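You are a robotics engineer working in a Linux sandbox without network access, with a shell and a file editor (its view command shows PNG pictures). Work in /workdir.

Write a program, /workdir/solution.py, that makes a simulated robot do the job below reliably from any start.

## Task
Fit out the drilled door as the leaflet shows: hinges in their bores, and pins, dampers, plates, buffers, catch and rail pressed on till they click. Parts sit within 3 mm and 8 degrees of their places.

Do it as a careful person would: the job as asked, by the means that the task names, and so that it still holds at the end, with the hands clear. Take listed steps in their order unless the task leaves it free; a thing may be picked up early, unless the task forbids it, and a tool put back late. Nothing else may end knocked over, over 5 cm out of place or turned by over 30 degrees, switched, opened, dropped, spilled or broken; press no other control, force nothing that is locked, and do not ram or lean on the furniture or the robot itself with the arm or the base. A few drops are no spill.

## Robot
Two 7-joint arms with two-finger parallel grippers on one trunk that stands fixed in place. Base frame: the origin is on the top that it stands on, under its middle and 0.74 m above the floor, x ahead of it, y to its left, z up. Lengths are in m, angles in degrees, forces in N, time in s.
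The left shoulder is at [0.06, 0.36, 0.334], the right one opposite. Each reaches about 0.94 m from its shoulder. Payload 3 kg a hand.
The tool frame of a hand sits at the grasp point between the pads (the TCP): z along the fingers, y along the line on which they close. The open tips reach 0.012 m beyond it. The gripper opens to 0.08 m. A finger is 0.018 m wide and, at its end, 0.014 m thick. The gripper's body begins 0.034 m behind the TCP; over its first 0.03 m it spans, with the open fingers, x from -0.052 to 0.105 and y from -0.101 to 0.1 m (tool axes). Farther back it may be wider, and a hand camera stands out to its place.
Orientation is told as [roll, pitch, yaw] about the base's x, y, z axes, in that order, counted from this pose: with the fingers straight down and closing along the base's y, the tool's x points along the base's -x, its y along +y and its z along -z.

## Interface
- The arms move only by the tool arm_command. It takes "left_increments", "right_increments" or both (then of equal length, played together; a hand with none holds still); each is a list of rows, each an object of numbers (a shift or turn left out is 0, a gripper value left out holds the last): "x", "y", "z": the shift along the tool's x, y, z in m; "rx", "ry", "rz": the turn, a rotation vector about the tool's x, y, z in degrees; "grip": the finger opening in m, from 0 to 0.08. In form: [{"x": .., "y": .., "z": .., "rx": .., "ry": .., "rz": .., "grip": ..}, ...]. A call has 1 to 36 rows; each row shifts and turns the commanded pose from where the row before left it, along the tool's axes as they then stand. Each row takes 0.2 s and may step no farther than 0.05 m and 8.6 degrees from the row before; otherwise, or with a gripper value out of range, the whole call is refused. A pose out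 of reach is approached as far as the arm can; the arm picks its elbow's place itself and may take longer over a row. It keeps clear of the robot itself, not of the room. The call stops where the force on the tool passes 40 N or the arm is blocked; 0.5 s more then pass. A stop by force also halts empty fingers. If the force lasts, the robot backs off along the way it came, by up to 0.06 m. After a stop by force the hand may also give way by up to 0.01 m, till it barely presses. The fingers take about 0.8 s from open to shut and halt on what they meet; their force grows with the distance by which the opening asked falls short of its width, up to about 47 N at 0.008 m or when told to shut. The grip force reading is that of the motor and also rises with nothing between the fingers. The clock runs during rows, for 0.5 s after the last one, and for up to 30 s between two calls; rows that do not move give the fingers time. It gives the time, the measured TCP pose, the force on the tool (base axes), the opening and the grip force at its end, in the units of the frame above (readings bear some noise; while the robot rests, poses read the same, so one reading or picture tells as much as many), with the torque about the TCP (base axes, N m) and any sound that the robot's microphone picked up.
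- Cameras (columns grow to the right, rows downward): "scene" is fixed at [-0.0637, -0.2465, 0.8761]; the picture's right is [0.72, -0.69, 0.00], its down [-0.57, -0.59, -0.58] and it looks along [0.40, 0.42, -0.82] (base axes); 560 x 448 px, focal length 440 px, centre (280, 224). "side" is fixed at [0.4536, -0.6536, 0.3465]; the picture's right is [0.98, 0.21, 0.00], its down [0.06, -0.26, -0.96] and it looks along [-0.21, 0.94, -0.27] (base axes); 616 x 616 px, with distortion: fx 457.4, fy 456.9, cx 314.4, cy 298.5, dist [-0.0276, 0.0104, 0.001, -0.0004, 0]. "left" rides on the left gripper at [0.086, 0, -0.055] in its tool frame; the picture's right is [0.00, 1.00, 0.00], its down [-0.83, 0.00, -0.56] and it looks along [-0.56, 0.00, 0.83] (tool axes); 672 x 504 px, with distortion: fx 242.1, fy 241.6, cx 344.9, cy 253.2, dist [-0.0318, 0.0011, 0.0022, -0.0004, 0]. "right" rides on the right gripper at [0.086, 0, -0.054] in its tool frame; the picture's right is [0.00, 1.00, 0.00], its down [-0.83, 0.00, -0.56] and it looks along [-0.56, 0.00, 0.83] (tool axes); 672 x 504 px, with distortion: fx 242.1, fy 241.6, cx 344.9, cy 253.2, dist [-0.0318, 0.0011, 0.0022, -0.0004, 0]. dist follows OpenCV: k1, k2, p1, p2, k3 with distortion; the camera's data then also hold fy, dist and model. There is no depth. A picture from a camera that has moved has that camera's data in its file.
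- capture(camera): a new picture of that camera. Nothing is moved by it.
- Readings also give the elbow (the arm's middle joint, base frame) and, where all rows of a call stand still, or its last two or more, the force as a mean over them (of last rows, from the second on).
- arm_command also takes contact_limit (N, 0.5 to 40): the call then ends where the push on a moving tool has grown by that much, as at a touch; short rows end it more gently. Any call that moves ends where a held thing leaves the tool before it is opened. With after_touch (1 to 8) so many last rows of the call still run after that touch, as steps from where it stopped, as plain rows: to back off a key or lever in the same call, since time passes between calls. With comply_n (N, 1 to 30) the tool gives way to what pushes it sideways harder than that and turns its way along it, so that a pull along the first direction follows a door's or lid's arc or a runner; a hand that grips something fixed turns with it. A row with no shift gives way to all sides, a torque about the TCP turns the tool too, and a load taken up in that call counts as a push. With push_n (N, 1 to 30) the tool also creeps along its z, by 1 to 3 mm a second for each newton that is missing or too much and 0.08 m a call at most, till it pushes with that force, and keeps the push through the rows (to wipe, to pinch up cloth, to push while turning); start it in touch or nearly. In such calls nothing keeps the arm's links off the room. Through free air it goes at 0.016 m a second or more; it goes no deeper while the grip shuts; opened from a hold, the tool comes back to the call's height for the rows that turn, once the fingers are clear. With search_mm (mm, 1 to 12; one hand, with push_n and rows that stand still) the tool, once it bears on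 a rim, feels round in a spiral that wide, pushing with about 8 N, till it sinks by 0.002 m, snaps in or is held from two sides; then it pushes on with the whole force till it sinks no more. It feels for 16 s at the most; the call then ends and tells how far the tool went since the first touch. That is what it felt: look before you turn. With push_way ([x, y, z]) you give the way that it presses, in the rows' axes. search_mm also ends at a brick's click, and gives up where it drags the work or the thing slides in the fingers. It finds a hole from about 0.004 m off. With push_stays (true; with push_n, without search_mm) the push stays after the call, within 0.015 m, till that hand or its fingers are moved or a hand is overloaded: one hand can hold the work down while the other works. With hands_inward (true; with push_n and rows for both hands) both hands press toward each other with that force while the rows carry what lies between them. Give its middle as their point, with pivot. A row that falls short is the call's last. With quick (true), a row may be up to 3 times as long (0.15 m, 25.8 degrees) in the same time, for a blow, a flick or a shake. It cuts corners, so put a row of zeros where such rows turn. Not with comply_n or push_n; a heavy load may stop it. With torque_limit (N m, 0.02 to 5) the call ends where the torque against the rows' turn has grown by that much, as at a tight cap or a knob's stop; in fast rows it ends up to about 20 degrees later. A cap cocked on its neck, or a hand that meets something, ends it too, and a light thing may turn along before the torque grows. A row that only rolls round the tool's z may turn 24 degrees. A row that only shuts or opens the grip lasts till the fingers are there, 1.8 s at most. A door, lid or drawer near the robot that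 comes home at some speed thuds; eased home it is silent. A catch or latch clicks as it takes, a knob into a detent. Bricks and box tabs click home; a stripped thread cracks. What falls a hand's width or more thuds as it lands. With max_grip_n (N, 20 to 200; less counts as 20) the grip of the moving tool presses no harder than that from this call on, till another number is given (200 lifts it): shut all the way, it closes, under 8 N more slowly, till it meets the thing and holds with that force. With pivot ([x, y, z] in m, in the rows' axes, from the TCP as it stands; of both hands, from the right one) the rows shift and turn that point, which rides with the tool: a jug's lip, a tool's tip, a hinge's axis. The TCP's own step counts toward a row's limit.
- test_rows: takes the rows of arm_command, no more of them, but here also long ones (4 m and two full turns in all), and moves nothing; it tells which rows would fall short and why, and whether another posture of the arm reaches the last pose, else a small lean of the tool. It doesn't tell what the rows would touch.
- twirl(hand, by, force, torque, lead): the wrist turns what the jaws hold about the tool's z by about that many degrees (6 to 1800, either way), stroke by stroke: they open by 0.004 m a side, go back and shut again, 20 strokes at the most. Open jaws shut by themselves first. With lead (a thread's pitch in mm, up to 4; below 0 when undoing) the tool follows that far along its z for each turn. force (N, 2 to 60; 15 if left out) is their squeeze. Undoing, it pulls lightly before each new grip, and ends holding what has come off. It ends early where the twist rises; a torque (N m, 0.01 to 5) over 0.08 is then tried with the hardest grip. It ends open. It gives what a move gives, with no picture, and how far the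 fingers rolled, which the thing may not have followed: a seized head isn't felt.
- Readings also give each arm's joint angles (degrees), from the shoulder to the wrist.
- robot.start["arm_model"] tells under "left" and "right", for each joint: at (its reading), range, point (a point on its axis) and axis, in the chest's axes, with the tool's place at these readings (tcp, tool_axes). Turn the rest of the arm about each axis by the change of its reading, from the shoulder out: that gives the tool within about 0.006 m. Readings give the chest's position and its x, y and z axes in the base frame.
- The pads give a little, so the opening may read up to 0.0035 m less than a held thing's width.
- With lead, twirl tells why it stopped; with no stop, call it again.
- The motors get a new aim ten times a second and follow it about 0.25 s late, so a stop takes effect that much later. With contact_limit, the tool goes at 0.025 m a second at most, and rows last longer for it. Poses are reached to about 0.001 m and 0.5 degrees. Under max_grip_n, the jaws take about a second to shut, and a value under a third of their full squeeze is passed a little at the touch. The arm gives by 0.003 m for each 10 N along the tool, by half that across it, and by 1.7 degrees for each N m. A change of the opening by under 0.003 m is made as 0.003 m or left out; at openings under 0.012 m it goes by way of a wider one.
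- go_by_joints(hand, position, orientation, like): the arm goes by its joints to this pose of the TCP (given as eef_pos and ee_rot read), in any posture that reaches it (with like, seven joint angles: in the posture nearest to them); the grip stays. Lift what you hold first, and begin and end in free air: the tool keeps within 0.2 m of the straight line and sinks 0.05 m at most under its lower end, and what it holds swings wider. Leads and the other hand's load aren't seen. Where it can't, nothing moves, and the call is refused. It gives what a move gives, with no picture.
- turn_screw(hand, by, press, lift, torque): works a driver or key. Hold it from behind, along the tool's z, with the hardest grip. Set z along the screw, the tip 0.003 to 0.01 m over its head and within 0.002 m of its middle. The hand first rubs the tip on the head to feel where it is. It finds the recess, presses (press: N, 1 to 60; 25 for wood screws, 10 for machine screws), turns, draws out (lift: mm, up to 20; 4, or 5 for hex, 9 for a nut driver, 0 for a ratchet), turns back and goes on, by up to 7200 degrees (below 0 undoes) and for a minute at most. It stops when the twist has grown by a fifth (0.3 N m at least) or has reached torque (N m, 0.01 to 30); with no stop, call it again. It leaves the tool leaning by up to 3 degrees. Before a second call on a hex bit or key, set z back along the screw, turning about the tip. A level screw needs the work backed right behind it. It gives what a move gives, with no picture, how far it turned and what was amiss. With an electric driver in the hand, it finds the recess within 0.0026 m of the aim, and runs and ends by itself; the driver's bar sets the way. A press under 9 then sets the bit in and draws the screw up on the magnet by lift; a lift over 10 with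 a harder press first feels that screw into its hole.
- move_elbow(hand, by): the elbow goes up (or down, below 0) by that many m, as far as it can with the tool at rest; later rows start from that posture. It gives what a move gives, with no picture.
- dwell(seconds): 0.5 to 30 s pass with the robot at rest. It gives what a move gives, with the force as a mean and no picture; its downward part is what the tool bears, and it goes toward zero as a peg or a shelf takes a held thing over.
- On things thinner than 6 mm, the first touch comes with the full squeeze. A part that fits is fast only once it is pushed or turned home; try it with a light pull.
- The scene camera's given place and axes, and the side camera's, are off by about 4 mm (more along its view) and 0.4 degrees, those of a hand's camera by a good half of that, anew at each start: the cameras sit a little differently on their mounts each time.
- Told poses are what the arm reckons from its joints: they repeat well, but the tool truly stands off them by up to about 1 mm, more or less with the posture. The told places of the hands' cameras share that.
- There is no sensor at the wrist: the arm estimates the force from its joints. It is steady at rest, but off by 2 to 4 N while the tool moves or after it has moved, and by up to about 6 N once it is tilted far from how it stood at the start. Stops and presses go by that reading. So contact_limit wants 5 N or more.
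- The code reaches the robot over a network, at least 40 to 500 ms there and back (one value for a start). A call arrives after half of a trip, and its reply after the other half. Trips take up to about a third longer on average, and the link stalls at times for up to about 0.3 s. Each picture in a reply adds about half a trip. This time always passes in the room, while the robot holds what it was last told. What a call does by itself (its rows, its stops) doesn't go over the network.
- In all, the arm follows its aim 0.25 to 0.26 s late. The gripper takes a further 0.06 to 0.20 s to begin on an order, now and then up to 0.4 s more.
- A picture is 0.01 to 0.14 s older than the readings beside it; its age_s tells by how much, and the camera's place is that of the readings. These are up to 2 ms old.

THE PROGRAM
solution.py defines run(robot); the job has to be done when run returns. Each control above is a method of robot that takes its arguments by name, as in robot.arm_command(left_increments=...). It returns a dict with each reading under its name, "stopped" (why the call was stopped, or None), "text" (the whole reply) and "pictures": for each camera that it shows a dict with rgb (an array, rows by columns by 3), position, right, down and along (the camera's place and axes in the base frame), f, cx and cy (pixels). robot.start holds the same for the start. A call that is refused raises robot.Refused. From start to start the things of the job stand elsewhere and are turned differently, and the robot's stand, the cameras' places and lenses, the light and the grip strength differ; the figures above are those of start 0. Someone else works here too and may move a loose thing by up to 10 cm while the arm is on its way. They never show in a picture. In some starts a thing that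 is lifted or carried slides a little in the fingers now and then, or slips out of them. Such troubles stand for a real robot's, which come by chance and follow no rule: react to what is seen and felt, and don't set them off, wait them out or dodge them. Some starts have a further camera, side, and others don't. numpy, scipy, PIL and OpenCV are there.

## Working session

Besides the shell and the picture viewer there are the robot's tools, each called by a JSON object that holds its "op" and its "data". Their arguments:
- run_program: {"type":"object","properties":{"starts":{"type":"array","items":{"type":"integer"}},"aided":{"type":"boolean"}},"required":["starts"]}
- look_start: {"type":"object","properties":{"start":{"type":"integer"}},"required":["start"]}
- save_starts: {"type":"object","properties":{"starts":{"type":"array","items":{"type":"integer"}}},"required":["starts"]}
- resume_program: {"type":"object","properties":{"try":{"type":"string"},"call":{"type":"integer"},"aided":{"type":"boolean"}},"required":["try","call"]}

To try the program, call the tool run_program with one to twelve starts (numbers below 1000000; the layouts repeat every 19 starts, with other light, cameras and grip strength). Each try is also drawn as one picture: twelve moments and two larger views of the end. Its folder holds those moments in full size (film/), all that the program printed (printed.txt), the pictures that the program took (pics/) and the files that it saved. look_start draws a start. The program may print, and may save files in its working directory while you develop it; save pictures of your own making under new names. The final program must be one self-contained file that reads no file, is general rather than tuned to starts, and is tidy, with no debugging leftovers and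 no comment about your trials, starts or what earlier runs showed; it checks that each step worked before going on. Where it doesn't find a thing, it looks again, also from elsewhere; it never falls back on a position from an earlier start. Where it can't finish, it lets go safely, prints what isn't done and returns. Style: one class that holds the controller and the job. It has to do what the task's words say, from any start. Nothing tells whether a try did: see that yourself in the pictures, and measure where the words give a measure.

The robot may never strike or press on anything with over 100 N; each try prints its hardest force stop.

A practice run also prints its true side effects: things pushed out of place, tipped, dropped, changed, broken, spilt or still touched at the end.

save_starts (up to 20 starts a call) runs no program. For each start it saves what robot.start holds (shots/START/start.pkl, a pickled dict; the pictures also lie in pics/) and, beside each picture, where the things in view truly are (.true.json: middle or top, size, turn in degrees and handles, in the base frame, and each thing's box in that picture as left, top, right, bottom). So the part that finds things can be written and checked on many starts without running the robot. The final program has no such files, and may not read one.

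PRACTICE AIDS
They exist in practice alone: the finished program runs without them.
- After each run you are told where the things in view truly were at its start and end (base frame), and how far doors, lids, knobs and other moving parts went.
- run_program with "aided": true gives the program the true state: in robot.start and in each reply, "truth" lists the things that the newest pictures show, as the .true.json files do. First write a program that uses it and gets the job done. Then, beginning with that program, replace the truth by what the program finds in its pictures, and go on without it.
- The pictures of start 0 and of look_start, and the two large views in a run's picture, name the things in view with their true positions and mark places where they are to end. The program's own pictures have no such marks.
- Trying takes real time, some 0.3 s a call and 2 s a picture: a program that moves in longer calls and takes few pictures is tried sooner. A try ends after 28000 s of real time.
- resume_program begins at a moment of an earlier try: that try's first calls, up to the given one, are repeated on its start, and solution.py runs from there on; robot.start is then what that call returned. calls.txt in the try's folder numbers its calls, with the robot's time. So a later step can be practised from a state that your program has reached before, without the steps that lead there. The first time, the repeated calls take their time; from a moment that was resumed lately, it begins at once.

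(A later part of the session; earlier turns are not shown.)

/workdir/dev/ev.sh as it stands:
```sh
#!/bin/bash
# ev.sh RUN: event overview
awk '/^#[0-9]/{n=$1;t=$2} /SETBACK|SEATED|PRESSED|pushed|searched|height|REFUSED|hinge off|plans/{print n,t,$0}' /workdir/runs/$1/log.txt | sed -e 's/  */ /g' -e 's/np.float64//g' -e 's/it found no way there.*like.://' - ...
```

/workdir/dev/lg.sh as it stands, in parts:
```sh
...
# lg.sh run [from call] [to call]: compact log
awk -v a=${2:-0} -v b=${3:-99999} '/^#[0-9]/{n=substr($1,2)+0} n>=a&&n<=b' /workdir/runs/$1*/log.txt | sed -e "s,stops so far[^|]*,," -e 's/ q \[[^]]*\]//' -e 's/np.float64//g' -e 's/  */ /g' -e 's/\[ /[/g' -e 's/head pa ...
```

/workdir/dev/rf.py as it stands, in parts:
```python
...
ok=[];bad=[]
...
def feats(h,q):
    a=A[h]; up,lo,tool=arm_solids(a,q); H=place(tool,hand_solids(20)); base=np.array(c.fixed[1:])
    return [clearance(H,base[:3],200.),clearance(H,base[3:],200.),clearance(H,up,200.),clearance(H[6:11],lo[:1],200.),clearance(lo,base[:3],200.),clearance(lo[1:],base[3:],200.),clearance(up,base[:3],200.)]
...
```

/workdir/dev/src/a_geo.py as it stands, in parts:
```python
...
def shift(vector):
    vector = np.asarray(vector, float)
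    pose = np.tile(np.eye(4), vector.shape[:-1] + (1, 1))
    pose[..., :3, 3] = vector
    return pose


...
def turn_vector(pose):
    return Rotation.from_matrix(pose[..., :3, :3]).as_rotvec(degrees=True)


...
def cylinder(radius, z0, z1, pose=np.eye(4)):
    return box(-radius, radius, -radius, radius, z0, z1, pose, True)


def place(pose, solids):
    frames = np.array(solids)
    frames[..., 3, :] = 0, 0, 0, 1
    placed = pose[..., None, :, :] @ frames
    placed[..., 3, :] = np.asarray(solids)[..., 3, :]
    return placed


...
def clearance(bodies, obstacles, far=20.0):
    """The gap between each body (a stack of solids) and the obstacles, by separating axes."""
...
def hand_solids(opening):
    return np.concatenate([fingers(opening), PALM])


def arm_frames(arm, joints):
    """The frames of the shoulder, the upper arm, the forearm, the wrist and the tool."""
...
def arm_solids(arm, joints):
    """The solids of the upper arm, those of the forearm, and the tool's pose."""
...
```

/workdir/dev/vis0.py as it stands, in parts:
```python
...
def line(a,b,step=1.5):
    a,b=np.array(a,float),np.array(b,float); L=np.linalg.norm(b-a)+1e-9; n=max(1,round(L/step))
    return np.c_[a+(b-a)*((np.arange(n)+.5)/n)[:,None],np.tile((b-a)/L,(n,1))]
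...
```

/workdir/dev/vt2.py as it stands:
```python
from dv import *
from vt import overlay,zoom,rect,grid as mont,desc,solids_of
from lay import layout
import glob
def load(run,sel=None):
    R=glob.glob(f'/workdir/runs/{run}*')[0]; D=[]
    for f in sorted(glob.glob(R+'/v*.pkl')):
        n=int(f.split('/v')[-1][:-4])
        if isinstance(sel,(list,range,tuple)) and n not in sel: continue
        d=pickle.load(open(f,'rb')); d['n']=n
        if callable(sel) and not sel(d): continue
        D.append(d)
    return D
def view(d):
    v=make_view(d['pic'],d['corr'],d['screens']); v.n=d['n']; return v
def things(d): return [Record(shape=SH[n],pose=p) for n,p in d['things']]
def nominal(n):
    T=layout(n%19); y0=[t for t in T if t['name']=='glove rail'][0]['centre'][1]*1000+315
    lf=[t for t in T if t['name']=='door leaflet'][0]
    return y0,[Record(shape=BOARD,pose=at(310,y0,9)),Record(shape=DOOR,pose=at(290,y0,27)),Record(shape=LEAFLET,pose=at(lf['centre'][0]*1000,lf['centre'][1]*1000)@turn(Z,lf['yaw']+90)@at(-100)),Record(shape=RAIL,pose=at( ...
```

```bash
cd /workdir/dev; cat rf3.py; cat rf.py | head -40; W=230 awk '/^#[0-9]/{n=substr($1,2)+0} n>=680&&n<=694' ../runs/017_start0/log.txt | sed -e 's/  */ /g' -e 's/it found no way there; nothing moved//' | cut -c1-230
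```

```text
from rf import *
def smin(h,q):
    a=A[h]; T=arm_frames(a,q)[-1][:,None]; Tq=arm_frames(a,q[:,None]+np.eye(7)*.01)[-1]
    J=np.concatenate([(Tq-T)[...,:3,3]/1000/np.radians(.01),turn_vector((Tq@inv(T)).reshape(-1,4,4)).reshape(-1,7,3)/.01],2)
    return np.linalg.svd(J,compute_uv=False)[:,-1]
O=[(h,p,q,smin(h,np.linspace(p,q,12)).min()) for h,p,q in ok if p is not None]; B=np.array([smin(h,np.linspace(p,q,12)).min() for h,p,q,_ in bad]); S=np.array([o[3] for o in O])
e=[0,.005,.01,.015,.02,.03,.04,.06,.08,.12,1]
print(e); print(np.histogram(S,e)[0]); print(np.histogram(B,e)[0])
for h,p,q,s in O:
    if s<.012: print(h,'%.3f'%s,p.astype(int).tolist(),q.astype(int).tolist())
from vt2 import *
import re,ast
st=pickle.load(open('/workdir/shots/0/start.pkl','rb'))
c=DoorFitter(Record(start=st)); A={a.name[0].upper():a for a in c.arms}
ok=[];bad=[]
for f in sorted(glob.glob('/workdir/runs/*/log.txt')):
    q={}
    for l in open(f):
        m=re.match(r'#\d+ t\d+ w\d+ (\w) (J )?.* q (\[[^\]]*\])',l)
        if m:
            new=np.array(eval(m[3]),float)
            if m[2]: ok.append((m[1],q.get(m[1]),new))
            q[m[1]]=new
        elif 'go_by_joints REFUSED' in l and 'like' in l:
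            d=ast.literal_eval(l[l.index('{'):]); h=d['hand'][0].upper(); e=(h,q.get(h),np.array(d['like']),f[14:25])
            if not bad or abs(bad[-1][2]-e[2]).max()>0: bad.append(e)
def feats(h,q):
    a=A[h]; up,lo,tool=arm_solids(a,q); H=place(tool,hand_solids(20)); base=np.array(c.fixed[1:])
    return [clearance(H,base[:3],200.),clearance(H,base[3:],200.),clearance(H,up,200.),clearance(H[6:11],lo[:1],200.),clearance(lo,base[:3],200.),clearance(lo[1:],base[3:],200.),clearance(up,base[:3],200.)]
if __name__=='__main__':
    print('hand-trunk hand-base hand-upper hand-fore lower-trunk wrist-base upper-trunk')
    F=np.array([feats(h,q) for h,_,q in ok]); print(len(ok),'accepted: min',F.min(0),'p1',np.percentile(F,1,0),'p5',np.percentile(F,5,0))
    for h,p,q,r in bad: print(r,h,np.array(feats(h,q)).round(),'from',p if p is None else p.astype(int),'to',q.round().astype(int))
#680 t1338 w1930 L [ 0.3 -0.4 21.5] x2 -> [239. 440.2 49.7] [-0.2 15.2 -0.2] F [0.1 1. 1.1] gap 28.8 q [-37, 24, 27, 152, 148, -25, -160] stops so far: 1, the hardest at 42 N
#681 t1339 w1931 L [-0.5 0.4 -0.1] x1 -> [239.7 440.8 49.7] [-0.1 15.2 -0.2] F [-1.7 -0.1 1.2] gap 28.8 q [-38, 24, 27, 152, 148, -25, -160] stops so far: 1, the hardest at 42 N
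#682 t1341 w1934 L [ 0.1 -0.2 14. ] x8 {'contact_limit': 6} -> [236.3 441.1 35.1] [-0.2 14.7 -0.1] F [-0.8 0.8 2.4] gap 28.8 q [-34, 26, 24, 153, 145, -22, -156] stops so far: 1, the hardest at 42 N
 reached [-0.6 0.5 0.9] [ 0.1 -0.2 -0. ]
#683 t1342 w1937 L [0 0 0] x1 [0.0] -> [236.5 441.1 35.3] [ 0.1 14.5 -0.1] F [-0.2 0.9 3.2] gap 21.6 q [-34, 25, 24, 153, 144, -22, -156] stops so far: 1, the hardest at 42 N
#684 t1345 w1942 L [ 8.5 0.1 -32.9] x7 -> [236.1 440.4 69.9] [ 0. 14.5 -0.1] F [-0.9 -0.2 0.2] gap 21.6 q [-43, 19, 31, 154, 151, -27, -164] stops so far: 1, the hardest at 42 N
 CHECKPOINT 684
#685 t1346 w1946 L [-14.8 -11.6 -55.1] x4 -> [261.4 423.5 119.7] [ 10.3 10.4 -12.6] F [-2.4 1. 0.5] gap 21.6 q [-33, 6, 38, 158, 148, -30, -159] stops so far: 1, the hardest at 42 N
#- go_by_joints REFUSED  {'hand': 'left', 'position': [0.441, 0.392, 0.143], 'orientation': [8.09, -21.47, -20.275], 'like': [-21.918, -1.82, 32.901, 158.759, 95.634, -3.709, -103.95]}
#- go_by_joints REFUSED  {'hand': 'left', 'position': [0.422, 0.407, 0.174], 'orientation': [17.763, -22.808, -27.795], 'like': [-40.709, -14.047, 53.41, 162.115, 109.006, -1.047, -118.95]}
#- go_by_joints REFUSED  {'hand': 'left', 'position': [0.441, 0.418, 0.156], 'orientation': [-2.249, -26.388, 3.727], 'like': [-20.605, -5.131, 25.809, 158.283, 103.86, 0.319, -94.95]}
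 SETBACK no free way for the left arm
 CHECKPOINT 685
#686 t1349 w1951 L [ 10.4 50.2 -42.1] x4 -> [267.4 461.9 173. ] [ 19.9 4.4 -13.6] F [-2. -0.3 1.3] gap 21.6 q [-34, -10, 35, 161, 150, -30, -167] stops so far: 1, the hardest at 42 N
#687 t1352 w1957 L J err [ 0.1 -0.3 0.3] dq 1 -> [363.5 527.3 189.7] [ 18.9 -22.2 -0.2] F [-1.6 -0.2 0.5] gap 21.6 q [-23, -12, 18, 163, 108, -14, -113] stops so far: 1, the hardest at 42 N
#- go_by_joints REFUSED  {'hand': 'left', 'position': [0.425, 0.515, 0.194], 'orientation': [-5.8, -27.381, 20.456], 'like': [-13.991, -13.769, 1.933, 164.96, 68.64, 2.505, -61.0]}
#- go_by_joints REFUSED  {'hand': 'left', 'position': [0.443, 0.392, 0.172], 'orientation': [-10.196, -21.026, -5.43], 'like': [-15.685, -13.082, 15.705, 164.129, 62.73, 17.526, -65.9]}
#- go_by_joints REFUSED  {'hand': 'left', 'position': [0.475, 0.485, 0.192], 'orientation': [-2.559, -27.619, -2.749], 'like': [-16.688, -8.519, 6.43, 157.889, 66.964, 10.199, -77.9]}
 SETBACK no free way for the left arm
 CHECKPOINT 687
#688 t1354 w1962 L [-20.4 16.2 -47.3] x3 -> [362.7 527.7 243.4] [ 18.9 -22.2 -0.1] F [-2.2 0.3 -0.5] gap 21.6 q [0, -18, -10, 154, 135, -25, -148] stops so far: 1, the hardest at 42 N
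#- go_by_joints REFUSED  {'hand': 'left', 'position': [0.484, 0.484, 0.248], 'orientation': [6.961, -37.512, -3.211], 'like': [-1.489, -13.426, -1.974, 155.337, 91.794, -3.269, -97.333]}
#- go_by_joints REFUSED  {'hand': 'left', 'position': [0.428, 0.565, 0.232], 'orientation': [1.701, -36.849, 7.939], 'like': [-4.31, -17.354, -15.232, 160.191, 84.306, 1.248, -95.75]}
#689 t1357 w1968 L J err [-0.3 0. 0.6] dq 2 -> [426.3 545.1 244.9] [ 14.9 -34.4 5.4] F [-2.3 0.6 0.3] gap 21.6 q [1, -15, -8, 160, 89, -16, -92] stops so far: 1, the hardest at 42 N
#- go_by_joints REFUSED  {'hand': 'left', 'position': [0.467, 0.468, 0.21], 'orientation': [-2.425, -31.182, 14.927], 'like': [5.578, -12.684, -10.462, 166.168, 44.827, -6.912, -37.0]}
 SETBACK no free way for the left arm
 CHECKPOINT 689
#690 t1359 w1972 L [-43. 21.4 -31.6] x3 -> [439.6 559.1 298.5] [ 14.9 -34.4 5.4] F [-1.3 0. 0.2] gap 21.6 q [23, -18, -33, 144, 124, -25, -137] stops so far: 1, the hardest at 42 N
#- go_by_joints REFUSED  {'hand': 'left', 'position': [0.538, 0.485, 0.302], 'orientation': [2.067, -44.899, 0.883], 'like': [13.844, -13.96, -17.641, 148.603, 84.727, -3.336, -89.4]}
#- go_by_joints REFUSED  {'hand': 'left', 'position': [0.507, 0.509, 0.294], 'orientation': [12.14, -42.784, -10.228], 'like': [21.113, -19.143, -27.717, 154.47, 75.461, -7.969, -92.8]}
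#691 t1361 w1977 L J err [-0.3 -0. 0.2] dq 3 -> [471.2 624.9 242.4] [ -4.8 -39.6 30.5] F [-2.5 -1.8 2.6] gap 21.6 q [17, -6, -39, 144, 106, -4, -102] stops so far: 1, the hardest at 42 N
#692 t1364 w1981 L J err [-0. -0.4 -0.5] dq 1 -> [526.8 422. 203.4] [-18.9 -21.5 12.7] F [-5.5 1.2 2.6] gap 21.6 q [7, -5, -14, 151, 56, 19, -48] stops so far: 1, the hardest at 42 N
#693 t1366 w1986 L J err [-0.6 -0.1 -0.2] dq 3 -> [386.8 301.2 124.5] [-0.2 14.5 -0.1] F [ 0.2 -0.7 0.4] gap 21.6 q [-1, -5, 10, 159, 5, 40, 5] stops so far: 1, the hardest at 42 N
 view 142 fill_seats/insert/hold_over/sight_load
 load plate 1 [ 50. 38.5 -62. ] [ 2.2 -0. -3.7] -6 [-0.4 0.8 -0.1] [ 0.4 1.6 -0.1]
 TRUTH plate [387. 301. 110.] yaw -90.0 tilt 1 mine-true [1.3 0.9 0.7] my tilt 1 yaw -90
```

```bash
cd /workdir/dev; cat > rf4.py <<'E'
from rf import *
def smin(h,q):
    a=A[h]; T=arm_frames(a,q)[-1][:,None]; Tq=arm_frames(a,q[:,None]+np.eye(7)*.01)[-1]
    J=np.concatenate([(Tq-T)[...,:3,3]/1000/np.radians(.01),turn_vector((Tq@inv(T)).reshape(-1,4,4)).reshape(-1,7,3)/.01],2)
    return np.linalg.svd(J,compute_uv=False)[:,-1]
O=[(h,p,q,0) for h,p,q in ok if p is not None]+[(h,p,q,1) for h,p,q,_ in bad if p is not None]
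S=np.array([smin(h,np.linspace(p,q,12)) for h,p,q,_ in O]); y=np.array([o[3] for o in O]); P=np.array([o[1] for o in O]); Q=np.array([o[2] for o in O])
e=[0,.005,.01,.015,.02,.03,.04,.06,.08,.12,1]
print(e)
for nm,v in (('start',S[:,0]),('goal',S[:,-1]),('min',S.min(1))):
    print(nm,[f'{a}/{b}' for a,b in zip(np.histogram(v[y==1],e)[0],np.histogram(v,e)[0])])
import matplotlib; matplotlib.use('Agg')
import matplotlib.pyplot as plt
f,ax=plt.subplots(1,1,figsize=(13,8))
for p,q,b in zip(P,Q,y):
    if b: ax.plot([abs(p[4]),abs(q[4])],[p[5],q[5]],'r-',lw=.6); ax.plot(abs(q[4]),q[5],'rx')
    else:
        if min(p[5],q[5])<20: ax.plot([abs(p[4]),abs(q[4])],[p[5],q[5]],'g-',lw=.3)
        ax.plot(abs(q[4]),q[5],'g.',ms=4)
plt.savefig('/workdir/pics/a.png',dpi=90)
print(A['L'].limits)
E
python3 rf4.py
```

```text
[0, 0.005, 0.01, 0.015, 0.02, 0.03, 0.04, 0.06, 0.08, 0.12, 1]
start ['0/0', '1/2', '0/6', '6/16', '5/43', '9/57', '4/117', '9/210', '11/469', '11/2128']
goal ['0/0', '2/3', '0/5', '4/16', '5/43', '3/51', '8/122', '13/212', '11/466', '10/2130']
min ['8/19', '11/35', '8/29', '2/28', '5/76', '2/74', '2/167', '8/241', '2/534', '8/1845']Traceback (most recent call last):
  File "/workdir/dev/rf4.py", line 12, in <module>
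    import matplotlib; matplotlib.use('Agg')
    ^^^^^^^^^^^^^^^^^
ModuleNotFoundError: No module named 'matplotlib'
```

```bash
cd /workdir/dev; python3 - <<'E'
import re
s=open('rf4.py').read()
s=s[:s.index('import matplotlib')]+'''
img=np.full((900,1300,3),255,np.uint8)
def xy(q): return (int(abs(q[4])*7)+40,int(600-q[5]*7))
for k in range(0,181,20): cv2.line(img,xy([0]*4+[k,-50]),xy([0]*4+[k,90]),(220,220,220)); cv2.putText(img,str(k),xy([0]*4+[k,-40]),0,.5,(0,0,0))
for k in range(-40,90,10): cv2.line(img,xy([0]*4+[0,k]),xy([0]*4+[180,k]),(220,220,220)); cv2.putText(img,str(k),(0,xy([0]*5+[k])[1]),0,.5,(0,0,0))
for p,q,b in zip(P,Q,y):
    if not b:
        if min(p[5],q[5])<20 and max(abs(p[4]),abs(q[4]))>40: cv2.line(img,xy(p),xy(q),(120,220,120),1)
        cv2.circle(img,xy(q),2,(0,150,0),-1)
for p,q,b in zip(P,Q,y):
    if b: cv2.line(img,xy(p),xy(q),(0,0,255),1); cv2.circle(img,xy(q),4,(0,0,255),-1)
cv2.imwrite('/workdir/pics/a.png',img)
print(A['L'].limits)
'''
open('rf4.py','w').write(s)
E
python3 rf4.py | tail -8
```

```text
min ['8/19', '11/35', '8/29', '2/28', '5/76', '2/74', '2/167', '8/241', '2/534', '8/1845']
[[-164.  164.]
 [ -99.   99.]
 [-164.  164.]
 [   6.  174.]
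 [-164.  164.]
 [ -33.  179.]
 [-209.  119.]]
```

View /workdir/pics/a.png

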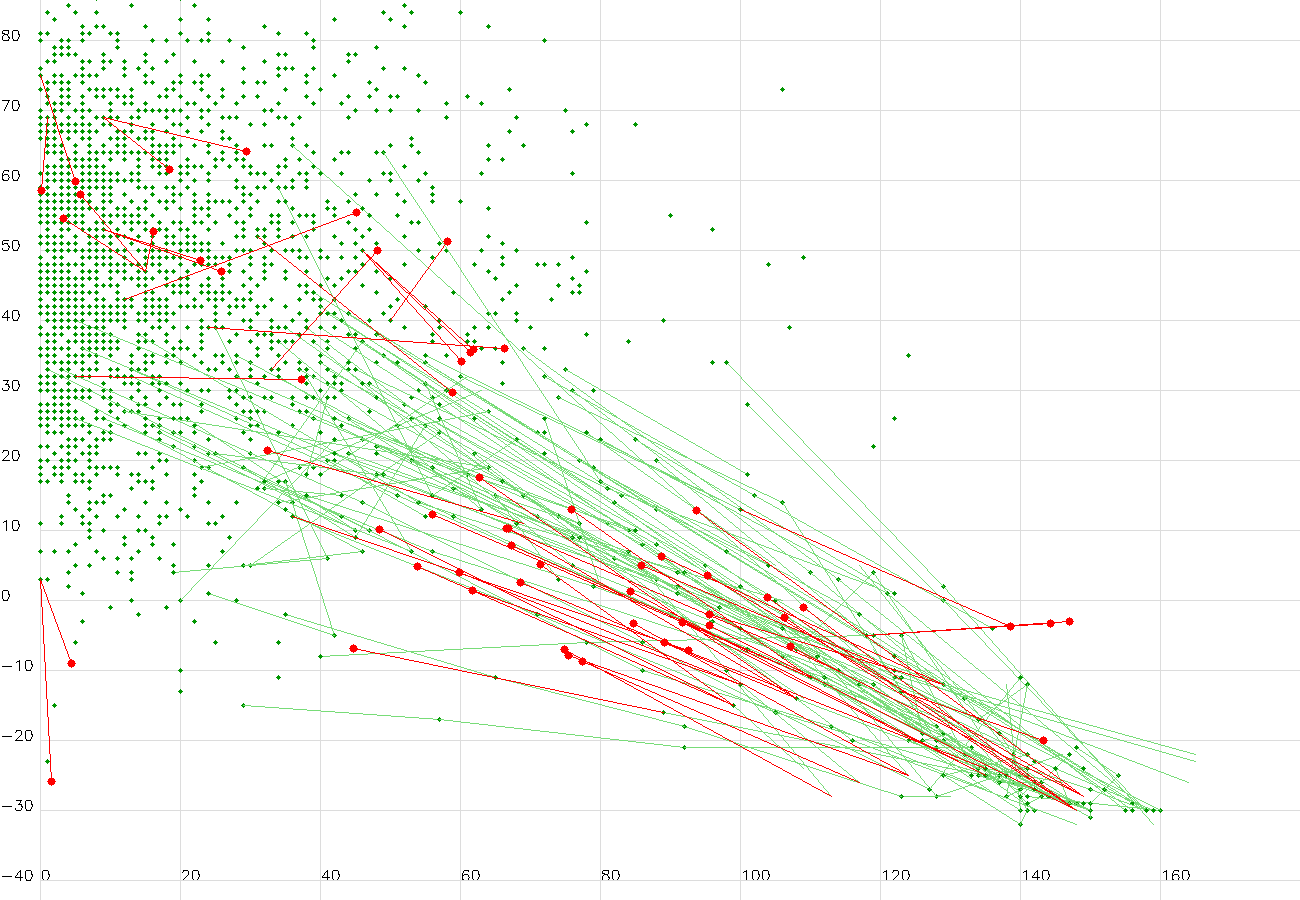

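```bash
cd /workdir/dev; cat > rf5.py <<'E'
from rf import *
def smin(h,q):
    a=A[h]; T=arm_frames(a,q)[-1][:,None]; Tq=arm_frames(a,q[:,None]+np.eye(7)*.01)[-1]
    J=np.concatenate([(Tq-T)[...,:3,3]/1000/np.radians(.01),turn_vector((Tq@inv(T)).reshape(-1,4,4)).reshape(-1,7,3)/.01],2)
    return np.linalg.svd(J,compute_uv=False)[:,-1]
np.set_printoptions(linewidth=220)
q6=np.arange(-30,41,5)
print(q6)
for q2 in (-10,30):
  for q4 in (100,130,160):
    for q5 in (90,75,60):
        print(q2,q4,q5,(1000*smin('L',np.array([[0,q2,10,q4,q5,s,0.] for s in q6]))).astype(int))
O=[(h,p,q,0) for h,p,q in ok if p is not None]+[(h,p,q,1) for h,p,q,_ in bad if p is not None]
y=np.array([o[3] for o in O])
L=np.array([np.linspace(p,q,30) for h,p,q,_ in O])
e=[0,3,6,9,12,15,20,25,30,40,400]
for c in (-15,-10,-5):
  for w in (1,2):
    d=np.hypot((abs(L[...,4])-90)/w,L[...,5]-c).min(1)
    print(c,w,[f'{a}/{b}' for a,b in zip(np.histogram(d[y==1],e)[0],np.histogram(d,e)[0])])
E
python3 rf5.py
```

```text
[-30 -25 -20 -15 -10  -5   0   5  10  15  20  25  30  35  40]
-10 100 90 [ 60  43  24   5  13  33  53  73  92 110 126 140 152 160 166]
-10 100 75 [ 60  43  25  10  17  35  54  74  93 110 126 140 151 159 165]
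-10 100 60 [ 63  46  30  19  23  38  57  76  94 111 127 140 150 158 164]
-10 130 90 [ 69  50  31  11   8  28  48  69  89 110 130 150 169 188 205]
-10 130 75 [ 69  51  32  15  13  30  50  71  92 113 134 154 174 192 206]
-10 130 60 [ 72  54  37  23  21  35  54  75  97 118 140 160 180 196 207]
-10 160 90 [ 62  46  31  15   0  16  32  47  63  78  92 106 118 130 141]
-10 160 75 [ 62  47  32  17   8  18  34  50  66  81  96 110 123 134 145]
-10 160 60 [ 66  52  38  24  17  24  39  56  73  89 105 119 133 144 153]
30 100 90 [ 60  43  25   5  13  34  54  74  93 112 128 143 154 163 169]
30 100 75 [ 61  46  31  22  27  43  61  80  98 116 131 144 155 162 168]
30 100 60 [ 72  59  48  43  47  58  74  90 107 123 136 147 156 162 166]
30 130 90 [ 70  51  31  12   8  28  48  69  89 110 130 149 168 187 203]
30 130 75 [ 71  54  38  27  27  40  58  77  97 117 136 155 174 191 205]
30 130 60 [ 85  71  59  53  54  62  76  93 111 130 149 167 183 197 207]
30 160 90 [ 62  47  31  15   0  16  32  47  63  78  92 105 118 130 140]
30 160 75 [ 64  51  38  27  23  29  41  54  69  83  96 109 122 133 143]
30 160 60 [ 79  68  59  52  50  53  61  72  84  96 109 120 131 141 150]
-15 1 ['4/6', '3/7', '6/9', '6/17', '4/13', '4/37', '4/30', '3/26', '2/51', '20/2852']
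-15 2 ['5/7', '5/14', '6/11', '7/26', '5/35', '6/46', '1/39', '1/46', '0/82', '20/2742']
-10 1 ['6/9', '7/11', '7/19', '3/22', '3/18', '3/27', '2/28', '4/27', '1/46', '20/2841']
-10 2 ['9/13', '10/19', '4/23', '6/35', '4/26', '1/34', '2/41', '0/44', '0/129', '20/2684']
-5 1 ['11/16', '6/18', '5/23', '4/18', '1/19', '4/29', '1/24', '3/24', '1/51', '20/2826']
-5 2 ['13/23', '6/24', '9/35', '3/20', '2/27', '3/39', '0/30', '0/53', '1/174', '19/2623']
```

```bash
cd /workdir/dev; ./ev.sh 017_start16 | cut -c1-150 | head -70; awk '/^#[0-9]/{n=substr($1,2)+0} n>=650&&n<=680' ../runs/017_start16/log.txt | sed -e 's/  */ /g' -e 's/it found no way there; nothing moved//' -e 's/stops so far[^|]*//' -e 's/np.float64//g'| cut -c1-200
```

```text
 plan hinge; height 0.18 of 12; pushed 0.18 [0.4 0.1] 0;#104 t254 SEATED hinge True
 plan hinge; height 0.39 of 12; pushed 0.39 [-0.1 -0.6] 0;#156 t344 SEATED hinge True
 plan pin; height 7.72 of 12; pushed 0.87 [0.4 0. ] 1;#193 t410 SEATED pin True
 plan pin; plan pin; height 8.41 of 12; pushed 0.92 [ 0.5 -0.3] 1;#272 t560 SEATED pin True
 plan pin; height 8.56 of 12; pushed 0.51 [ 1. -0.8] 0;#306 t619 SEATED pin False
#319 t639 PRESSED pin 0.03 1 False
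 plan pin; plan pin; height 5.14 of 12; pushed -0.65 [0.6 0.3] 1;#406 t813 SEATED pin True
 plan damper; height 0.87 of 48; pushed -0.43 [0.9 0.2] 1;#441 t880 SEATED damper True
 plan damper;#468 t929 #- go_by_joints REFUSED [-45.96, -10.316, 71.174, 147.119, 93.842, 12.77, -31.0]}
#468 t929 #- go_by_joints REFUSED [-15.834, -1.487, 26.553, 154.362, 95.347, 3.501, -30.4]}
#468 t929 #- go_by_joints REFUSED [-28.063, -2.061, 40.889, 159.626, 107.161, -6.675, -16.2]}
#468 t929 SETBACK no free way for the left arm
#470 t934 #- go_by_joints REFUSED [-4.125, -10.205, 18.519, 155.474, 85.9, 4.951, -54.3]}
 height 1.4 of 48; pushed -0.24 [ 0.5 -0.4] 1;#482 t957 SEATED damper True
 plan plate;#511 t1014 #- go_by_joints REFUSED [57.62, -8.621, -64.836, 161.11, -106.379, -2.567, -81.3]}
#512 t1017 #- go_by_joints REFUSED [60.805, -3.524, -56.182, 153.186, -66.643, 10.278, -102.533]}
 height 1.55 of 26; pushed -0.34 [ 1.7 -0.1] 1;#523 t1037 SEATED plate True
 plan plate;#548 t1081 #- go_by_joints REFUSED [73.599, 8.346, -49.034, 147.719, -89.146, -6.121, 40.267]}
 height 25.08 of 26; searched 1.03 [ 1.6 -0.9]; pushed -0.47 [ 2.6 -0.7] 1;#563 t1107 SEATED plate True
 plan buffer;#576 t1138 #- go_by_joints REFUSED [78.712, 48.585, -12.103, 79.0, -5.07, 59.855, 29.0]}
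#577 t1141 #- go_by_joints REFUSED [96.273, 55.036, -36.954, 78.549, 18.517, 61.452, 17.0]}
#577 t1141 #- go_by_joints REFUSED [57.442, 49.508, 16.991, 77.853, -29.558, 64.12, 41.0]}
#577 t1141 SETBACK no free way for the left arm
 plan buffer; plan buffer;#661 t1294 SETBACK the hand does not get where it should
#672 t1310 SETBACK the hand does not get where it should
#677 t1317 SETBACK no place to look from
 height 0.96 of 9; pushed -0.26 [-0.4 0.9] 1;#687 t1337 SEATED buffer True
 plan buffer; height 7.92 of 9; searched 0.32 [-1.6 -1.1]; pushed -1.48 [-1.3 -1. ] 1;#745 t1440 SEATED buffer True
 plan catch; plan catch;#802 t1549 SETBACK the fingers do not close on the catch
 plan catch; height 1.66 of 12; pushed -0.04 [-0.6 0.5] 1;#833 t1596 SEATED catch True
#841 t1608 SETBACK the rail is not where it was
 plan rail;#875 t1674 SETBACK the rail is not seen between the fingers
#886 t1700 SETBACK the rail is not seen between the fingers
#895 t1719 SETBACK the rail is not seen between the fingers
 height 0.21 of 11; pushed -3.89 [0.9 0.4] 1;#926 t1781 SEATED rail True
#650 t1277 w1875 L J err [-0.1 0.3 0.4] dq 0 -> [532.9 320.5 311.7] [ -0.6 -8.6 -11.5] F [-1.3 0.4 0.9] gap 9.8 q [3, -15, 2, 141, 3, 46, -9] 
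#651 t1280 w1879 L J err [-0.4 0.4 0.5] dq 0 -> [334.9 635.5 381.9] [-0.1 0. 45. ] F [-0.1 0.9 0.9] gap 9.8 q [-47, -30, 2, 141, 1, 69, -1] 
#652 t1282 w1883 R J err [0.2 0.7 0.6] dq 1 -> [394.6 -59.3 171.6] [16.5 33.5 -3.8] F [-0.4 1.2 2.9] gap 12.6 q [-34, 19, 65, 136, 20, 54, 27] 
#653 t1284 w1887 R J err [0.5 0.3 0.5] dq 1 -> [435.8 50.3 185.7] [ 0.2 -0.1 41.5] F [0. 0.5 1.8] gap 12.6 q [-4, 21, 53, 124, -24, 45, 22] 
#654 t1286 w1890 R J err [-0.4 0.3 0.1] dq 0 -> [334. 153.2 144. ] [ 2.5 1. 72.7] F [-0.1 2.2 0.2] gap 12.6 q [31, 25, 31, 119, -15, 42, -1] 
#655 t1288 w1893 R J err [-0.8 0.3 0.4] dq 1 -> [213.5 231.8 115.8] [ 0.1 0.4 105.2] F [ 1.1 -0.5 1.8] gap 12.6 q [66, 29, 10, 114, -8, 39, -25] 
 view 131 fill_seats/insert/hold_over/sight_load
 load buffer 1 [38.7 23.7 2.6] [-0.4 1.5 3. ] 12 [-0.8 0.5 0.6] [-0.4 0.3 0.3]
 TRUTH buffer [211. 238. 102.] yaw -56.0 tilt 3 mine-true [ 0.2 -0.1 -0.2] my tilt 1 yaw 16
#657 t1290 w1897 R [-14.5 8. 50.5] x4 -> [207.9 238. 88.4] [ 0. -0.1 104.7] F [0.8 0.5 2.1] gap 12.6 q [67, 32, 10, 112, -9, 36, -23] right hand out of reach, approached as far as the arm can: row 3 (
 view 132 fill_seats/insert/hold_over/sight_door
 refit door [ 0.2 -0.2 -0.1] [-0. -0. -0.] 390.27 412.2
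 refit buffer [-0.2 0.1 0.3] [-0.1 0.1 0.1] 36.19 81.22
 TRUTH buffer [206. 245. 74.] yaw -57.0 tilt 3 mine-true [-0.5 -0.6 0.8] my tilt 1 yaw 15
#659 t1292 w1900 R [-6.4 3.9 32.7] x3 -> [208. 237.9 88.5] [ 0. -0.1 104.7] F [0.6 0.5 2.3] gap 12.6 q [67, 32, 10, 112, -9, 36, -23] right hand out of reach, approached as far as the arm can: row 1 (
#660 t1293 w1902 R [-6.5 4. 32.8] x3 -> [208. 237.9 88.5] [ 0. -0.1 104.7] F [0.8 0.3 2.2] gap 12.6 q [67, 32, 10, 112, -9, 36, -23] right hand out of reach, approached as far as the arm can: row 1 (r
#661 t1294 w1904 R [-6.5 4. 32.8] x3 -> [208. 237.9 88.6] [ 0. -0.1 104.7] F [1. 0.8 2.4] gap 12.6 q [67, 32, 10, 112, -9, 36, -23] right hand out of reach, approached as far as the arm can: row 1 (ro
 SETBACK the hand does not get where it should
 CHECKPOINT 661
#662 t1295 w1905 R [ -0. -0. -27.] x2 -> [208. 237.9 88.6] [ 0. -0.1 104.7] F [0.9 0.6 2.4] gap 12.6 q [67, 32, 10, 112, -9, 36, -23] right hand out of reach, approached as far as the arm can: row 1 (
#663 t1297 w1909 R J err [-0.1 -0.1 0.4] dq 5 -> [300.7 61.4 233.5] [ -4.2 6.4 123.7] F [0.5 1.9 0.1] gap 12.6 q [61, -3, 1, 138, -11, 45, -54] 
#664 t1299 w1913 R J err [-0.3 0.4 -0.1] dq 1 -> [ 270.9 -116. 262.4] [ 0. -0.1 144.3] F [0.4 2.1 1.6] gap 12.6 q [64, -38, -16, 163, -12, 54, -86] 
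#665 t1302 w1917 R J err [-0.3 -0.9 -0.3] dq 0 -> [300.1 55.4 241.3] [ -2.3 5.9 138.6] F [0.1 2.1 2.3] gap 12.6 q [65, -5, -4, 139, -9, 45, -71] 
#666 t1304 w1920 R J err [-0.3 -0.3 -0.1] dq 1 -> [218. 232.2 114.3] [ -0.5 0.1 134.5] F [0.4 1.9 1.5] gap 12.6 q [66, 29, 9, 114, -8, 38, -54] 
 view 133 fill_seats/insert/hold_over/sight_load
 load buffer 1 [37.6 29. 2.1] [-1.1 1.1 3. ] 12 [-0.6 0.7 0. ] [0.7 0.3 0. ]
 TRUTH buffer [213. 237. 100.] yaw -27.0 tilt 3 mine-true [-0.7 0.2 0.7] my tilt 1 yaw 45
#668 t1306 w1925 R [-17.7 0.1 49.5] x4 -> [208.7 241.9 75.9] [ -0.5 0. 134.4] F [1. 2.1 1.5] gap 12.6 q [67, 34, 9, 111, -9, 35, -52] right hand out of reach, approached as far as the arm can: row 4 (
 view 134 fill_seats/insert/hold_over/sight_door
 refit door [-0.2 -0.2 -0.1] [-0. -0. -0.] 353.34 397.52
 refit buffer [ 0.2 -0.1 -0.4] [-0.3 -0.4 -0.1] 29.21 79.52
 TRUTH buffer [204. 247. 62.] yaw -27.0 tilt 3 mine-true [-0.9 -0.1 -0.1] my tilt 0 yaw 45
#670 t1308 w1928 R [-4. 0.2 20. ] x2 -> [209. 242.1 74.6] [ -0.5 0. 134.4] F [1.4 2. 1.4] gap 12.6 q [67, 34, 9, 111, -9, 35, -52] right hand out of reach, approached as far as the arm can: row 1 (row
#671 t1309 w1929 R [-4.1 0.6 18.6] x2 -> [209. 242.1 74.7] [ -0.5 0. 134.4] F [1.4 2.1 1.5] gap 12.6 q [67, 34, 9, 111, -9, 35, -52] right hand out of reach, approached as far as the arm can: row 1 (r
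#672 t1310 w1931 R [-4.1 0.6 18.7] x2 -> [209. 242.1 74.7] [ -0.5 0. 134.4] F [1.3 2. 1.4] gap 12.6 q [67, 34, 9, 111, -9, 35, -52] right hand out of reach, approached as far as the arm can: row 1 (ro
 SETBACK the hand does not get where it should
 CHECKPOINT 672
#673 t1311 w1934 R [ 15. -0.5 -41.3] x3 -> [219. 231.3 115.8] [ -0.3 0.3 134.5] F [0.4 0.8 1.3] gap 12.6 q [65, 29, 10, 114, -8, 38, -54] 
#674 t1314 w1937 R J err [ 0.4 0.2 -0.5] dq 3 -> [185.7 202.3 154.8] [ 2.1 -0.4 151.6] F [0.6 2. 0.7] gap 12.6 q [68, 20, 9, 120, -3, 42, -72] 
#675 t1315 w1939 R J err [0.3 0.6 0.7] dq 1 -> [220.7 235.9 115.5] [ 0. 0. 164.6] F [0.2 1.9 2.2] gap 12.6 q [66, 29, 10, 112, -7, 39, -85] 
 view 135 fill_seats/insert/hold_over/sight_load
 load buffer 1 [36.7 30.2 2.8] [ 0. -0. 3.] 12 [-0.2 0.3 -0.5] [ 0.2 -0.3 -0.1]
#677 t1317 w1944 L [0 0 0] x1 [80.0] -> [335.6 635. 381.5] [-0.1 0. 45. ] F [-0.4 0.4 0.8] gap 79.5 q [-47, -30, 2, 141, 1, 69, -1] 
 SETBACK no place to look from
 CHECKPOINT 677
#678 t1323 w1956 R J err [ 0.7 -0.1 0.5] dq 5 -> [343. 75.7 132.3] [ -0.1 0.1 148.3] F [2.7 2.3 0.6] gap 12.6 q [51, 14, 6, 134, -3, 32, -89] 
#679 t1325 w1959 R J err [-0.1 0.7 -0.1] dq 1 -> [217.2 230.9 115.2] [ -0.1 -0.1 120.1] F [1.5 0.3 1.3] gap 12.6 q [71, 28, 4, 114, -3, 38, -43] 
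 view 136 fill_seats/insert/hold_over/sight_load
 load buffer 1 [39.6 28.8 2.4] [-1.5 2.6 1.5] 12 [-0.1 0.2 0.2] [-0.8 -0.5 0. ]
 TRUTH buffer [214. 237. 101.] yaw -42.0 tilt 3 mine-true [-1.3 0.8 -0.1] my tilt 1 yaw 30
```

```bash
cd /workdir/dev; grep -h "out of reach" ../runs/01[2-7]*/log.txt | sed -e 's/stops so far[^|]*//' -e 's/.*-> //' -e 's/F \[[^]]*\]//' -e 's/  */ /g' -e 's/hand out of reach, approached as far as the arm can//' | cut -c1-330 | awk '!s[substr($0,1,14)]++' | head -20; cat > rf6.py <<'E'
from rf import *
print('hand-trunk hand-base hand-upper hand-fore lower-trunk wrist-base upper-trunk')
for q in ([67,32,10,112,-9,36,-23],[67,34,9,111,-9,35,-52],[71,28,4,114,-3,38,-43]): print(np.array(feats('R',np.array(q,float))))
for h,p,q,r in bad:
    if q[5]>25: print(r,h,np.array(feats(h,q)).round(),'from',p if p is None else p.astype(int),'to',q.round().astype(int))
F=np.array([feats(h,q) for h,_,q in ok]); print(len(ok),'accepted: min',F.min(0),'p.3',np.percentile(F,.3,0),'p1',np.percentile(F,1,0),'p5',np.percentile(F,5,0))
E
python3 rf6.py
```

```text
[207.9 238. 88.4] [ 0. -0.1 104.7] gap 12.6 q [67, 32, 10, 112, -9, 36, -23] right : row 3 (row 3: the arm would meet the other arm; short by 0.011 m and 0.0 degrees) | 
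[208. 237.9 88.5] [ 0. -0.1 104.7] gap 12.6 q [67, 32, 10, 112, -9, 36, -23] right : row 1 (row 1: the arm would meet the other arm; short by 0.011 m and 0.0 degrees) | 
[208.7 241.9 75.9] [ -0.5 0. 134.4] gap 12.6 q [67, 34, 9, 111, -9, 35, -52] right : row 4 (row 4: the arm would meet the other arm; short by 0.012 m and 0.0 degrees) | 
[209. 242.1 74.6] [ -0.5 0. 134.4] gap 12.6 q [67, 34, 9, 111, -9, 35, -52] right : row 1 (row 1: the arm would meet the other arm; short by 0.009 m and 0.0 degrees) | 
[205. 241.9 88.5] [ -0.2 -0.8 119.7] gap 20.7 q [71, 32, 5, 112, -4, 35, -41] right : row 3 (row 3: the arm would meet the other arm; short by 0.012 m and 0.0 degrees) | 
[ 124. -242.6 19.5] [ 4.7 44.9 109.4] gap 16.8 q [-33, 96, 63, 164, -92, 127, 34] right : row 1 (row 1: the arm would meet the robot's body; short by 0.004 m and 0.0 degrees) | 
hand-trunk hand-base hand-upper hand-fore lower-trunk wrist-base upper-trunk
[142.1  18.7 200.   64.7 117.4  66.  125.5]
[143.8  36.1 200.   45.4 122.6  63.2 124.7]
[134.1  47.3 200.   47.2 126.8  64.2 124.8]
009_start11 L [107.  43. 200.  32. 126.  80. 153.] from [-44 -30  -1 141  -1  69   0] to [ 56  28  23 113   0  59 -37]
009_start11 L [138.  50. 200.  38. 115. 151. 173.] from [ 57  20  22 124  15  47  30] to [  53   14   23  121   -3   54 -145]
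009_start11 L [131.  28. 200.  46. 125. 139. 163.] from [ 57  20  22 124  15  47  30] to [ 58  16  20 122  16  53  29]
009_start11 L [191.  55. 200.  16. 168. 135. 140.] from [ 57  20  22 124  15  47  30] to [ 75  18  -1 110   6  58  77]
009_start3/ R [200.  55.  98.  26. 200.  28. 200.] from [-80  30  97 156 -50  40  35] to [-109   34  100  171  -58   51   59]
012_start11 R [200. 200. 163.  27. 200. 144. 200.] from [-55 -17 101 148  33  33 -36] to [-71  20  99 152  48  50 -85]
014_start11 L [200.  89.  76.  24. 186. 102.  53.] from [124   3 -78 149  12  43 -40] to [ 127   40 -104  165   45   55   53]
014_start11 R [ 36. 130.  94.  82. 151.  52. 200.] from [-66  15 100 146 -24  39 -89] to [ -40   33   93  166  -66   36 -175]
014_start11 R [ 38. 128.  94.  84. 137.  48. 200.] from [ -47   24   93  134  -31   52 -155] to [ -41   25   96  167  -59   30 -181]
014_start4/ L [200. 175. 161.  27. 200. 199. 200.] from [-35   4  78 146  -9  53 -12] to [-69  18  95 151 -23  48 -69]
014_start4/ L [200. 189. 173.  29. 200. 192. 200.] from [-35   4  78 146  -9  53 -12] to [ -78   14   95  151  -26   47 -109]
014_start4/ R [ 43. 101.  87.  58. 163.  46. 200.] from [-24  34  74 130 -46  50  22] to [-54  31 100 167 -62  36  29]
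014_start4/ R [ 99. 103.  62.  47. 168.  41. 200.] from [-24  34  74 130 -46  50  22] to [-57  30 102 168 -60  34 -49]
014_start4/ R [ 53. 103.  89.  50. 172.  47. 200.] from [-24  34  74 130 -46  50  22] to [-56  31  99 167 -61  35  41]
016_start1/ L [ 13.  25. 200.  45. -68. 110. 108.] from [ 96   4 -19 134  -5  32 -12] to [122  20 -28 135 -37  32  77]
017_start16 L [200.  73. 200.  43. 168.  47.  91.] from [ 29  11   0 106   0  75  23] to [ 79  49 -12  79  -5  60  29]
017_start16 L [200.  73. 200.  54. 102.  33.  19.] from [ 63  33 -18  92   9  69  20] to [ 96  55 -37  79  19  61  17]
017_start16 L [200.  73. 200.  28. 200.  52. 143.] from [ 63  33 -18  92   9  69  20] to [ 57  50  17  78 -30  64  41]
2996 accepted: min [ 21.9   4.2  -5.5  -1.9  10.2  27.3 -21.2] p.3 [33.3 18.9 17.   2.1 18.3 45.  62.2] p1 [47.9 23.4 30.8  3.7 34.  57.2 92.7] p5 [ 88.2  48.8  87.3  13.4  84.8  87.7 148.8]
```

```bash
cd /workdir/dev; cat > rf6.py <<'E'
from rf import *
def f2(h,q,qo=None):
    a=A[h]; o=A['L' if h=='R' else 'R']; up,lo,tool=arm_solids(a,np.array(q,float)); H=place(tool,hand_solids(20)); 
    P=arm_solids(o,o.parked if qo is None else np.array(qo,float))[0]; foot=shift(o.shoulder*[1,1,0]); B=[cylinder(66,0,280,foot),cylinder(98,0,150,foot)]
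    return np.array([clearance(x,y,200.) for x in (H[:-1],H[-1:],lo[1:],lo[:1]) for y in (P[:1],P[1:],B)]).round()
print('hand / wrist7 / wrist / fore  vs  shoulder upper base')
for q in ([67,32,10,112,-9,36,-23],[67,34,9,111,-9,35,-52],[71,32,5,112,-4,35,-41],[71,28,4,114,-3,38,-43]): print(f2('R',q))
for h,p,q,r in bad:
    if q[5]>25 and f2(h,q).min()<120: print(r,h,f2(h,q),q.round().astype(int))
F=np.array([f2(h,q) for h,_,q in ok]); print(len(ok))
for i in np.argsort(F.min(1))[:25]: print(ok[i][0],F[i],ok[i][2].astype(int))
E
python3 rf6.py; sed -n '/^#679/,/^#687/p' ../runs/017_start16/log.txt | sed -e 's/stops so far[^|]*//' -e 's/  */ /g' | cut -c1-260
```

```text
hand / wrist7 / wrist / fore  vs  shoulder upper base
[ 40.  75.  19.   6.  67.  44.  10.  62.  66.  52. 120. 118.]
[ 62.  92.  36.  13.  74.  41.  10.  64.  63.  57. 125. 120.]
[ 43.  93.  33.  15.  76.  42.   4.  53.  58.  54. 122. 119.]
[ 22. 103.  47.  28.  88.  66.   4.  57.  64.  65. 130. 129.]
009_start11 L [ 25.  94.  43.   6.  68.  49.   3.  39.  80.  51. 116. 140.] [ 56  28  23 113   0  59 -37]
009_start11 L [-12.  49.  50.  40.  90. 105.  63.  66. 151. 114. 145. 200.] [  53   14   23  121   -3   54 -145]
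009_start11 L [-28.  42.  28.  26.  96.  88.  45.  56. 139.  96. 138. 200.] [ 58  16  20 122  16  53  29]
009_start11 L [-13.  56.  55.  35.  96.  95.  32.  46. 135.  89. 128. 197.] [ 75  18  -1 110   6  58  77]
016_start1/ L [116. 140.  40. 108.  99.  68.  35.  84. 110. 115. 151. 179.] [122  20 -28 135 -37  32  77]
017_start16 L [ 69. 167.  73.  50. 111. 125. -35.  34.  47.  44. 110. 114.] [ 79  49 -12  79  -5  60  29]
017_start16 L [ 69. 167.  73.  50. 111. 125. -52.  20.  33.  25.  91.  91.] [ 96  55 -37  79  19  61  17]
017_start16 L [ 69. 167.  73.  50. 111. 125. -14.  48.  52.  63. 131. 128.] [ 57  50  17  78 -30  64  41]
2996
L [ -5.  46.  26.  30. 100.  75.  36.  61. 111.  68. 141. 171.] [ 57  20  22 124  15  47  30]
L [ 41. 131.  27.  43. 117.  76.  -2.  68.  67.  77. 147. 149.] [ 52  30  25 119  13  31 -98]
R [ 13. 114.  36.  17.  77.  72.   2.  51.  62.  60. 124. 123.] [ 66  29  10 112  -7  39 -85]
L [ 50.  77.   4.  25.  85.  58.  55. 105. 112.  73. 149. 150.] [ 63  27  14 122 -10  35  47]
R [ 22. 103.  47.  28.  88.  66.   4.  57.  64.  65. 130. 129.] [ 71  28   4 114  -3  38 -43]
L [  4.  60.  44.  37. 103. 101.  90.  99. 144. 105. 166. 193.] [ 84  11  -5 134  12  13  -7]
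L [ 21. 102.  46.  75. 147.  99.   8.  76.  77.  94. 159. 153.] [  34   64   56   74  -44   78 -199]
L [ 30.  67.   9.  36. 102.  56.  39.  91. 111.  95. 161. 163.] [  35   36   42  117  -18   45 -162]
L [ 41. 120.  41.  51. 122. 101.   9.  79.  95.  93. 161. 166.] [  45   26   31  122   16   35 -103]
R [149. 200. 136.   9.  81.  74. 111. 183. 178. 100. 171. 170.] [ 97  27 -26 125 -42  52 -48]
L [ 32.  60.  10.  27.  88.  64.  54.  98. 115.  75. 149. 154.] [ 62  24  15 123  -9  38  46]
L [ 62. 117.  40.  70. 151. 115.  10.  77.  79.  96. 158. 150.] [  42   48   35   86   -5   68 -139]
L [ 18. 103.  34.  61. 137.  94.  10.  73.  71.  95. 157. 149.] [  39   47   39   90  -22   77 -168]
R [ 46. 107.  54.  27.  88.  58.  12.  64.  73.  70. 135. 134.] [ 66  29   9 114  -8  38 -54]
R [ 27.  86.  37.  18.  80.  57.  13.  60.  73.  63. 129. 129.] [ 66  29  10 114  -8  39 -25]
L [ 21.  73.  30.  13.  78.  73.  91.  92. 154. 105. 154. 191.] [ 34  23  52 134  17  12 -30]
R [ 16.  56.  14.  40. 100.  68.  51.  87. 107.  78. 152. 157.] [  71   22    5  124   -3   34 -132]
R [ 59. 152.  86.  82. 151. 123.  14.  78.  76.  93. 153. 141.] [ 74  34  -7 100   5  46  65]
L [ 14.  71.  43.  31.  29.  93.  86. 126. 182. 120. 129. 200.] [  48   10   40  132  -37   49 -121]
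L [ 56. 129.  80.  80. 153. 110.  14.  79.  77.  96. 158. 152.] [58 36 12 96  1 55 60]
L [ 79. 139.  87. 126. 200. 135.  14.  89.  88.  93. 168. 165.] [61 55  8 67 15 67 29]
L [120. 178. 106. 137. 200. 152.  14.  85.  88.  94. 163. 168.] [71 50 -8 76 30 56 83]
L [ 58. 144.  73.  83. 157. 110.  14.  82.  77.  96. 156. 152.] [58 38 12 96  1 52 59]
L [ 67. 143.  57.  77. 158.  88.  14.  80.  73.  99. 159. 155.] [ 44  43  30 102   2  29 -66]
L [ 14.  79.  39.  61. 122.  96.  94. 120. 149. 100. 181. 192.] [  69   15    7  133   -3   32 -102]
#679 t1325 w1959 R J err [-0.1 0.7 -0.1] dq 1 -> [217.2 230.9 115.2] [ -0.1 -0.1 120.1] F [1.5 0.3 1.3] gap 12.6 q [71, 28, 4, 114, -3, 38, -43] 
 view 136 fill_seats/insert/hold_over/sight_load
 load buffer 1 [39.6 28.8 2.4] [-1.5 2.6 1.5] 12 [-0.1 0.2 0.2] [-0.8 -0.5 0. ]
 TRUTH buffer [214. 237. 101.] yaw -42.0 tilt 3 mine-true [-1.3 0.8 -0.1] my tilt 1 yaw 30
#681 t1327 w1963 R [-15.9 5. 50.2] x4 -> [204.7 242.3 65.6] [ 0. -1. 119.1] F [1.4 1.4 1.1] gap 12.6 q [72, 35, 4, 112, -3, 33, -41] 
 view 137 fill_seats/insert/hold_over/sight_door
 refit door [ 0.3 0.3 -0.1] [ 0. -0. 0.1] 299.97 320.15
 refit buffer [-0.2 0.1 -0.1] [0.1 0.2 0.1] 36.54 80.03
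 TRUTH buffer [201. 248. 52.] yaw -43.0 tilt 2 mine-true [-1. 1.5 -0.7] my tilt 0 yaw 29
#683 t1329 w1966 R [ 0. -0.4 9.4] x1 -> [205. 242.5 55.9] [ 0. -1. 119.6] F [0.9 1.7 1.6] gap 12.6 q [72, 36, 4, 111, -4, 32, -41] 
#684 t1331 w1972 R [ 0.2 -0.1 15.8] x8 {'contact_limit': 8} -> [205.1 243. 43.1] [ 0. -1. 119.6] F [0.9 1.3 4.2] gap 12.6 q [72, 38, 4, 111, -4, 31, -41] | stopped in row 8 (right hand): TOUCH
 height 0.96 of 9
#685 t1334 w1979 R [0. 0. 0.] x8 {'push_n': 26, 'push_way': [0.02, -0.0, 1.0]} -> [204.8 243.3 41.8] [ -0.1 -1.5 119.7] F [-1.4 -8.5 26.9] gap 12.6 q [72, 38, 5, 111, -4, 30, -41] heard: snap | 
 pushed -0.26 [-0.4 0.9] 1
#686 t1336 w1983 R [0 0 0] x1 [20.1] -> [204.7 243. 41.7] [ 0. -1.5 119.7] F [0.4 1.8 2.4] gap 20.7 q [71, 38, 5, 111, -4, 30, -41] 
#687 t1337 w1984 R [ -0. 0. -35.] x3 -> [205.1 241.9 66.5] [ -0.2 -0.8 119.7] F [1.4 2.3 1.6] gap 20.7 q [72, 35, 5, 112, -4, 33, -41] 
```

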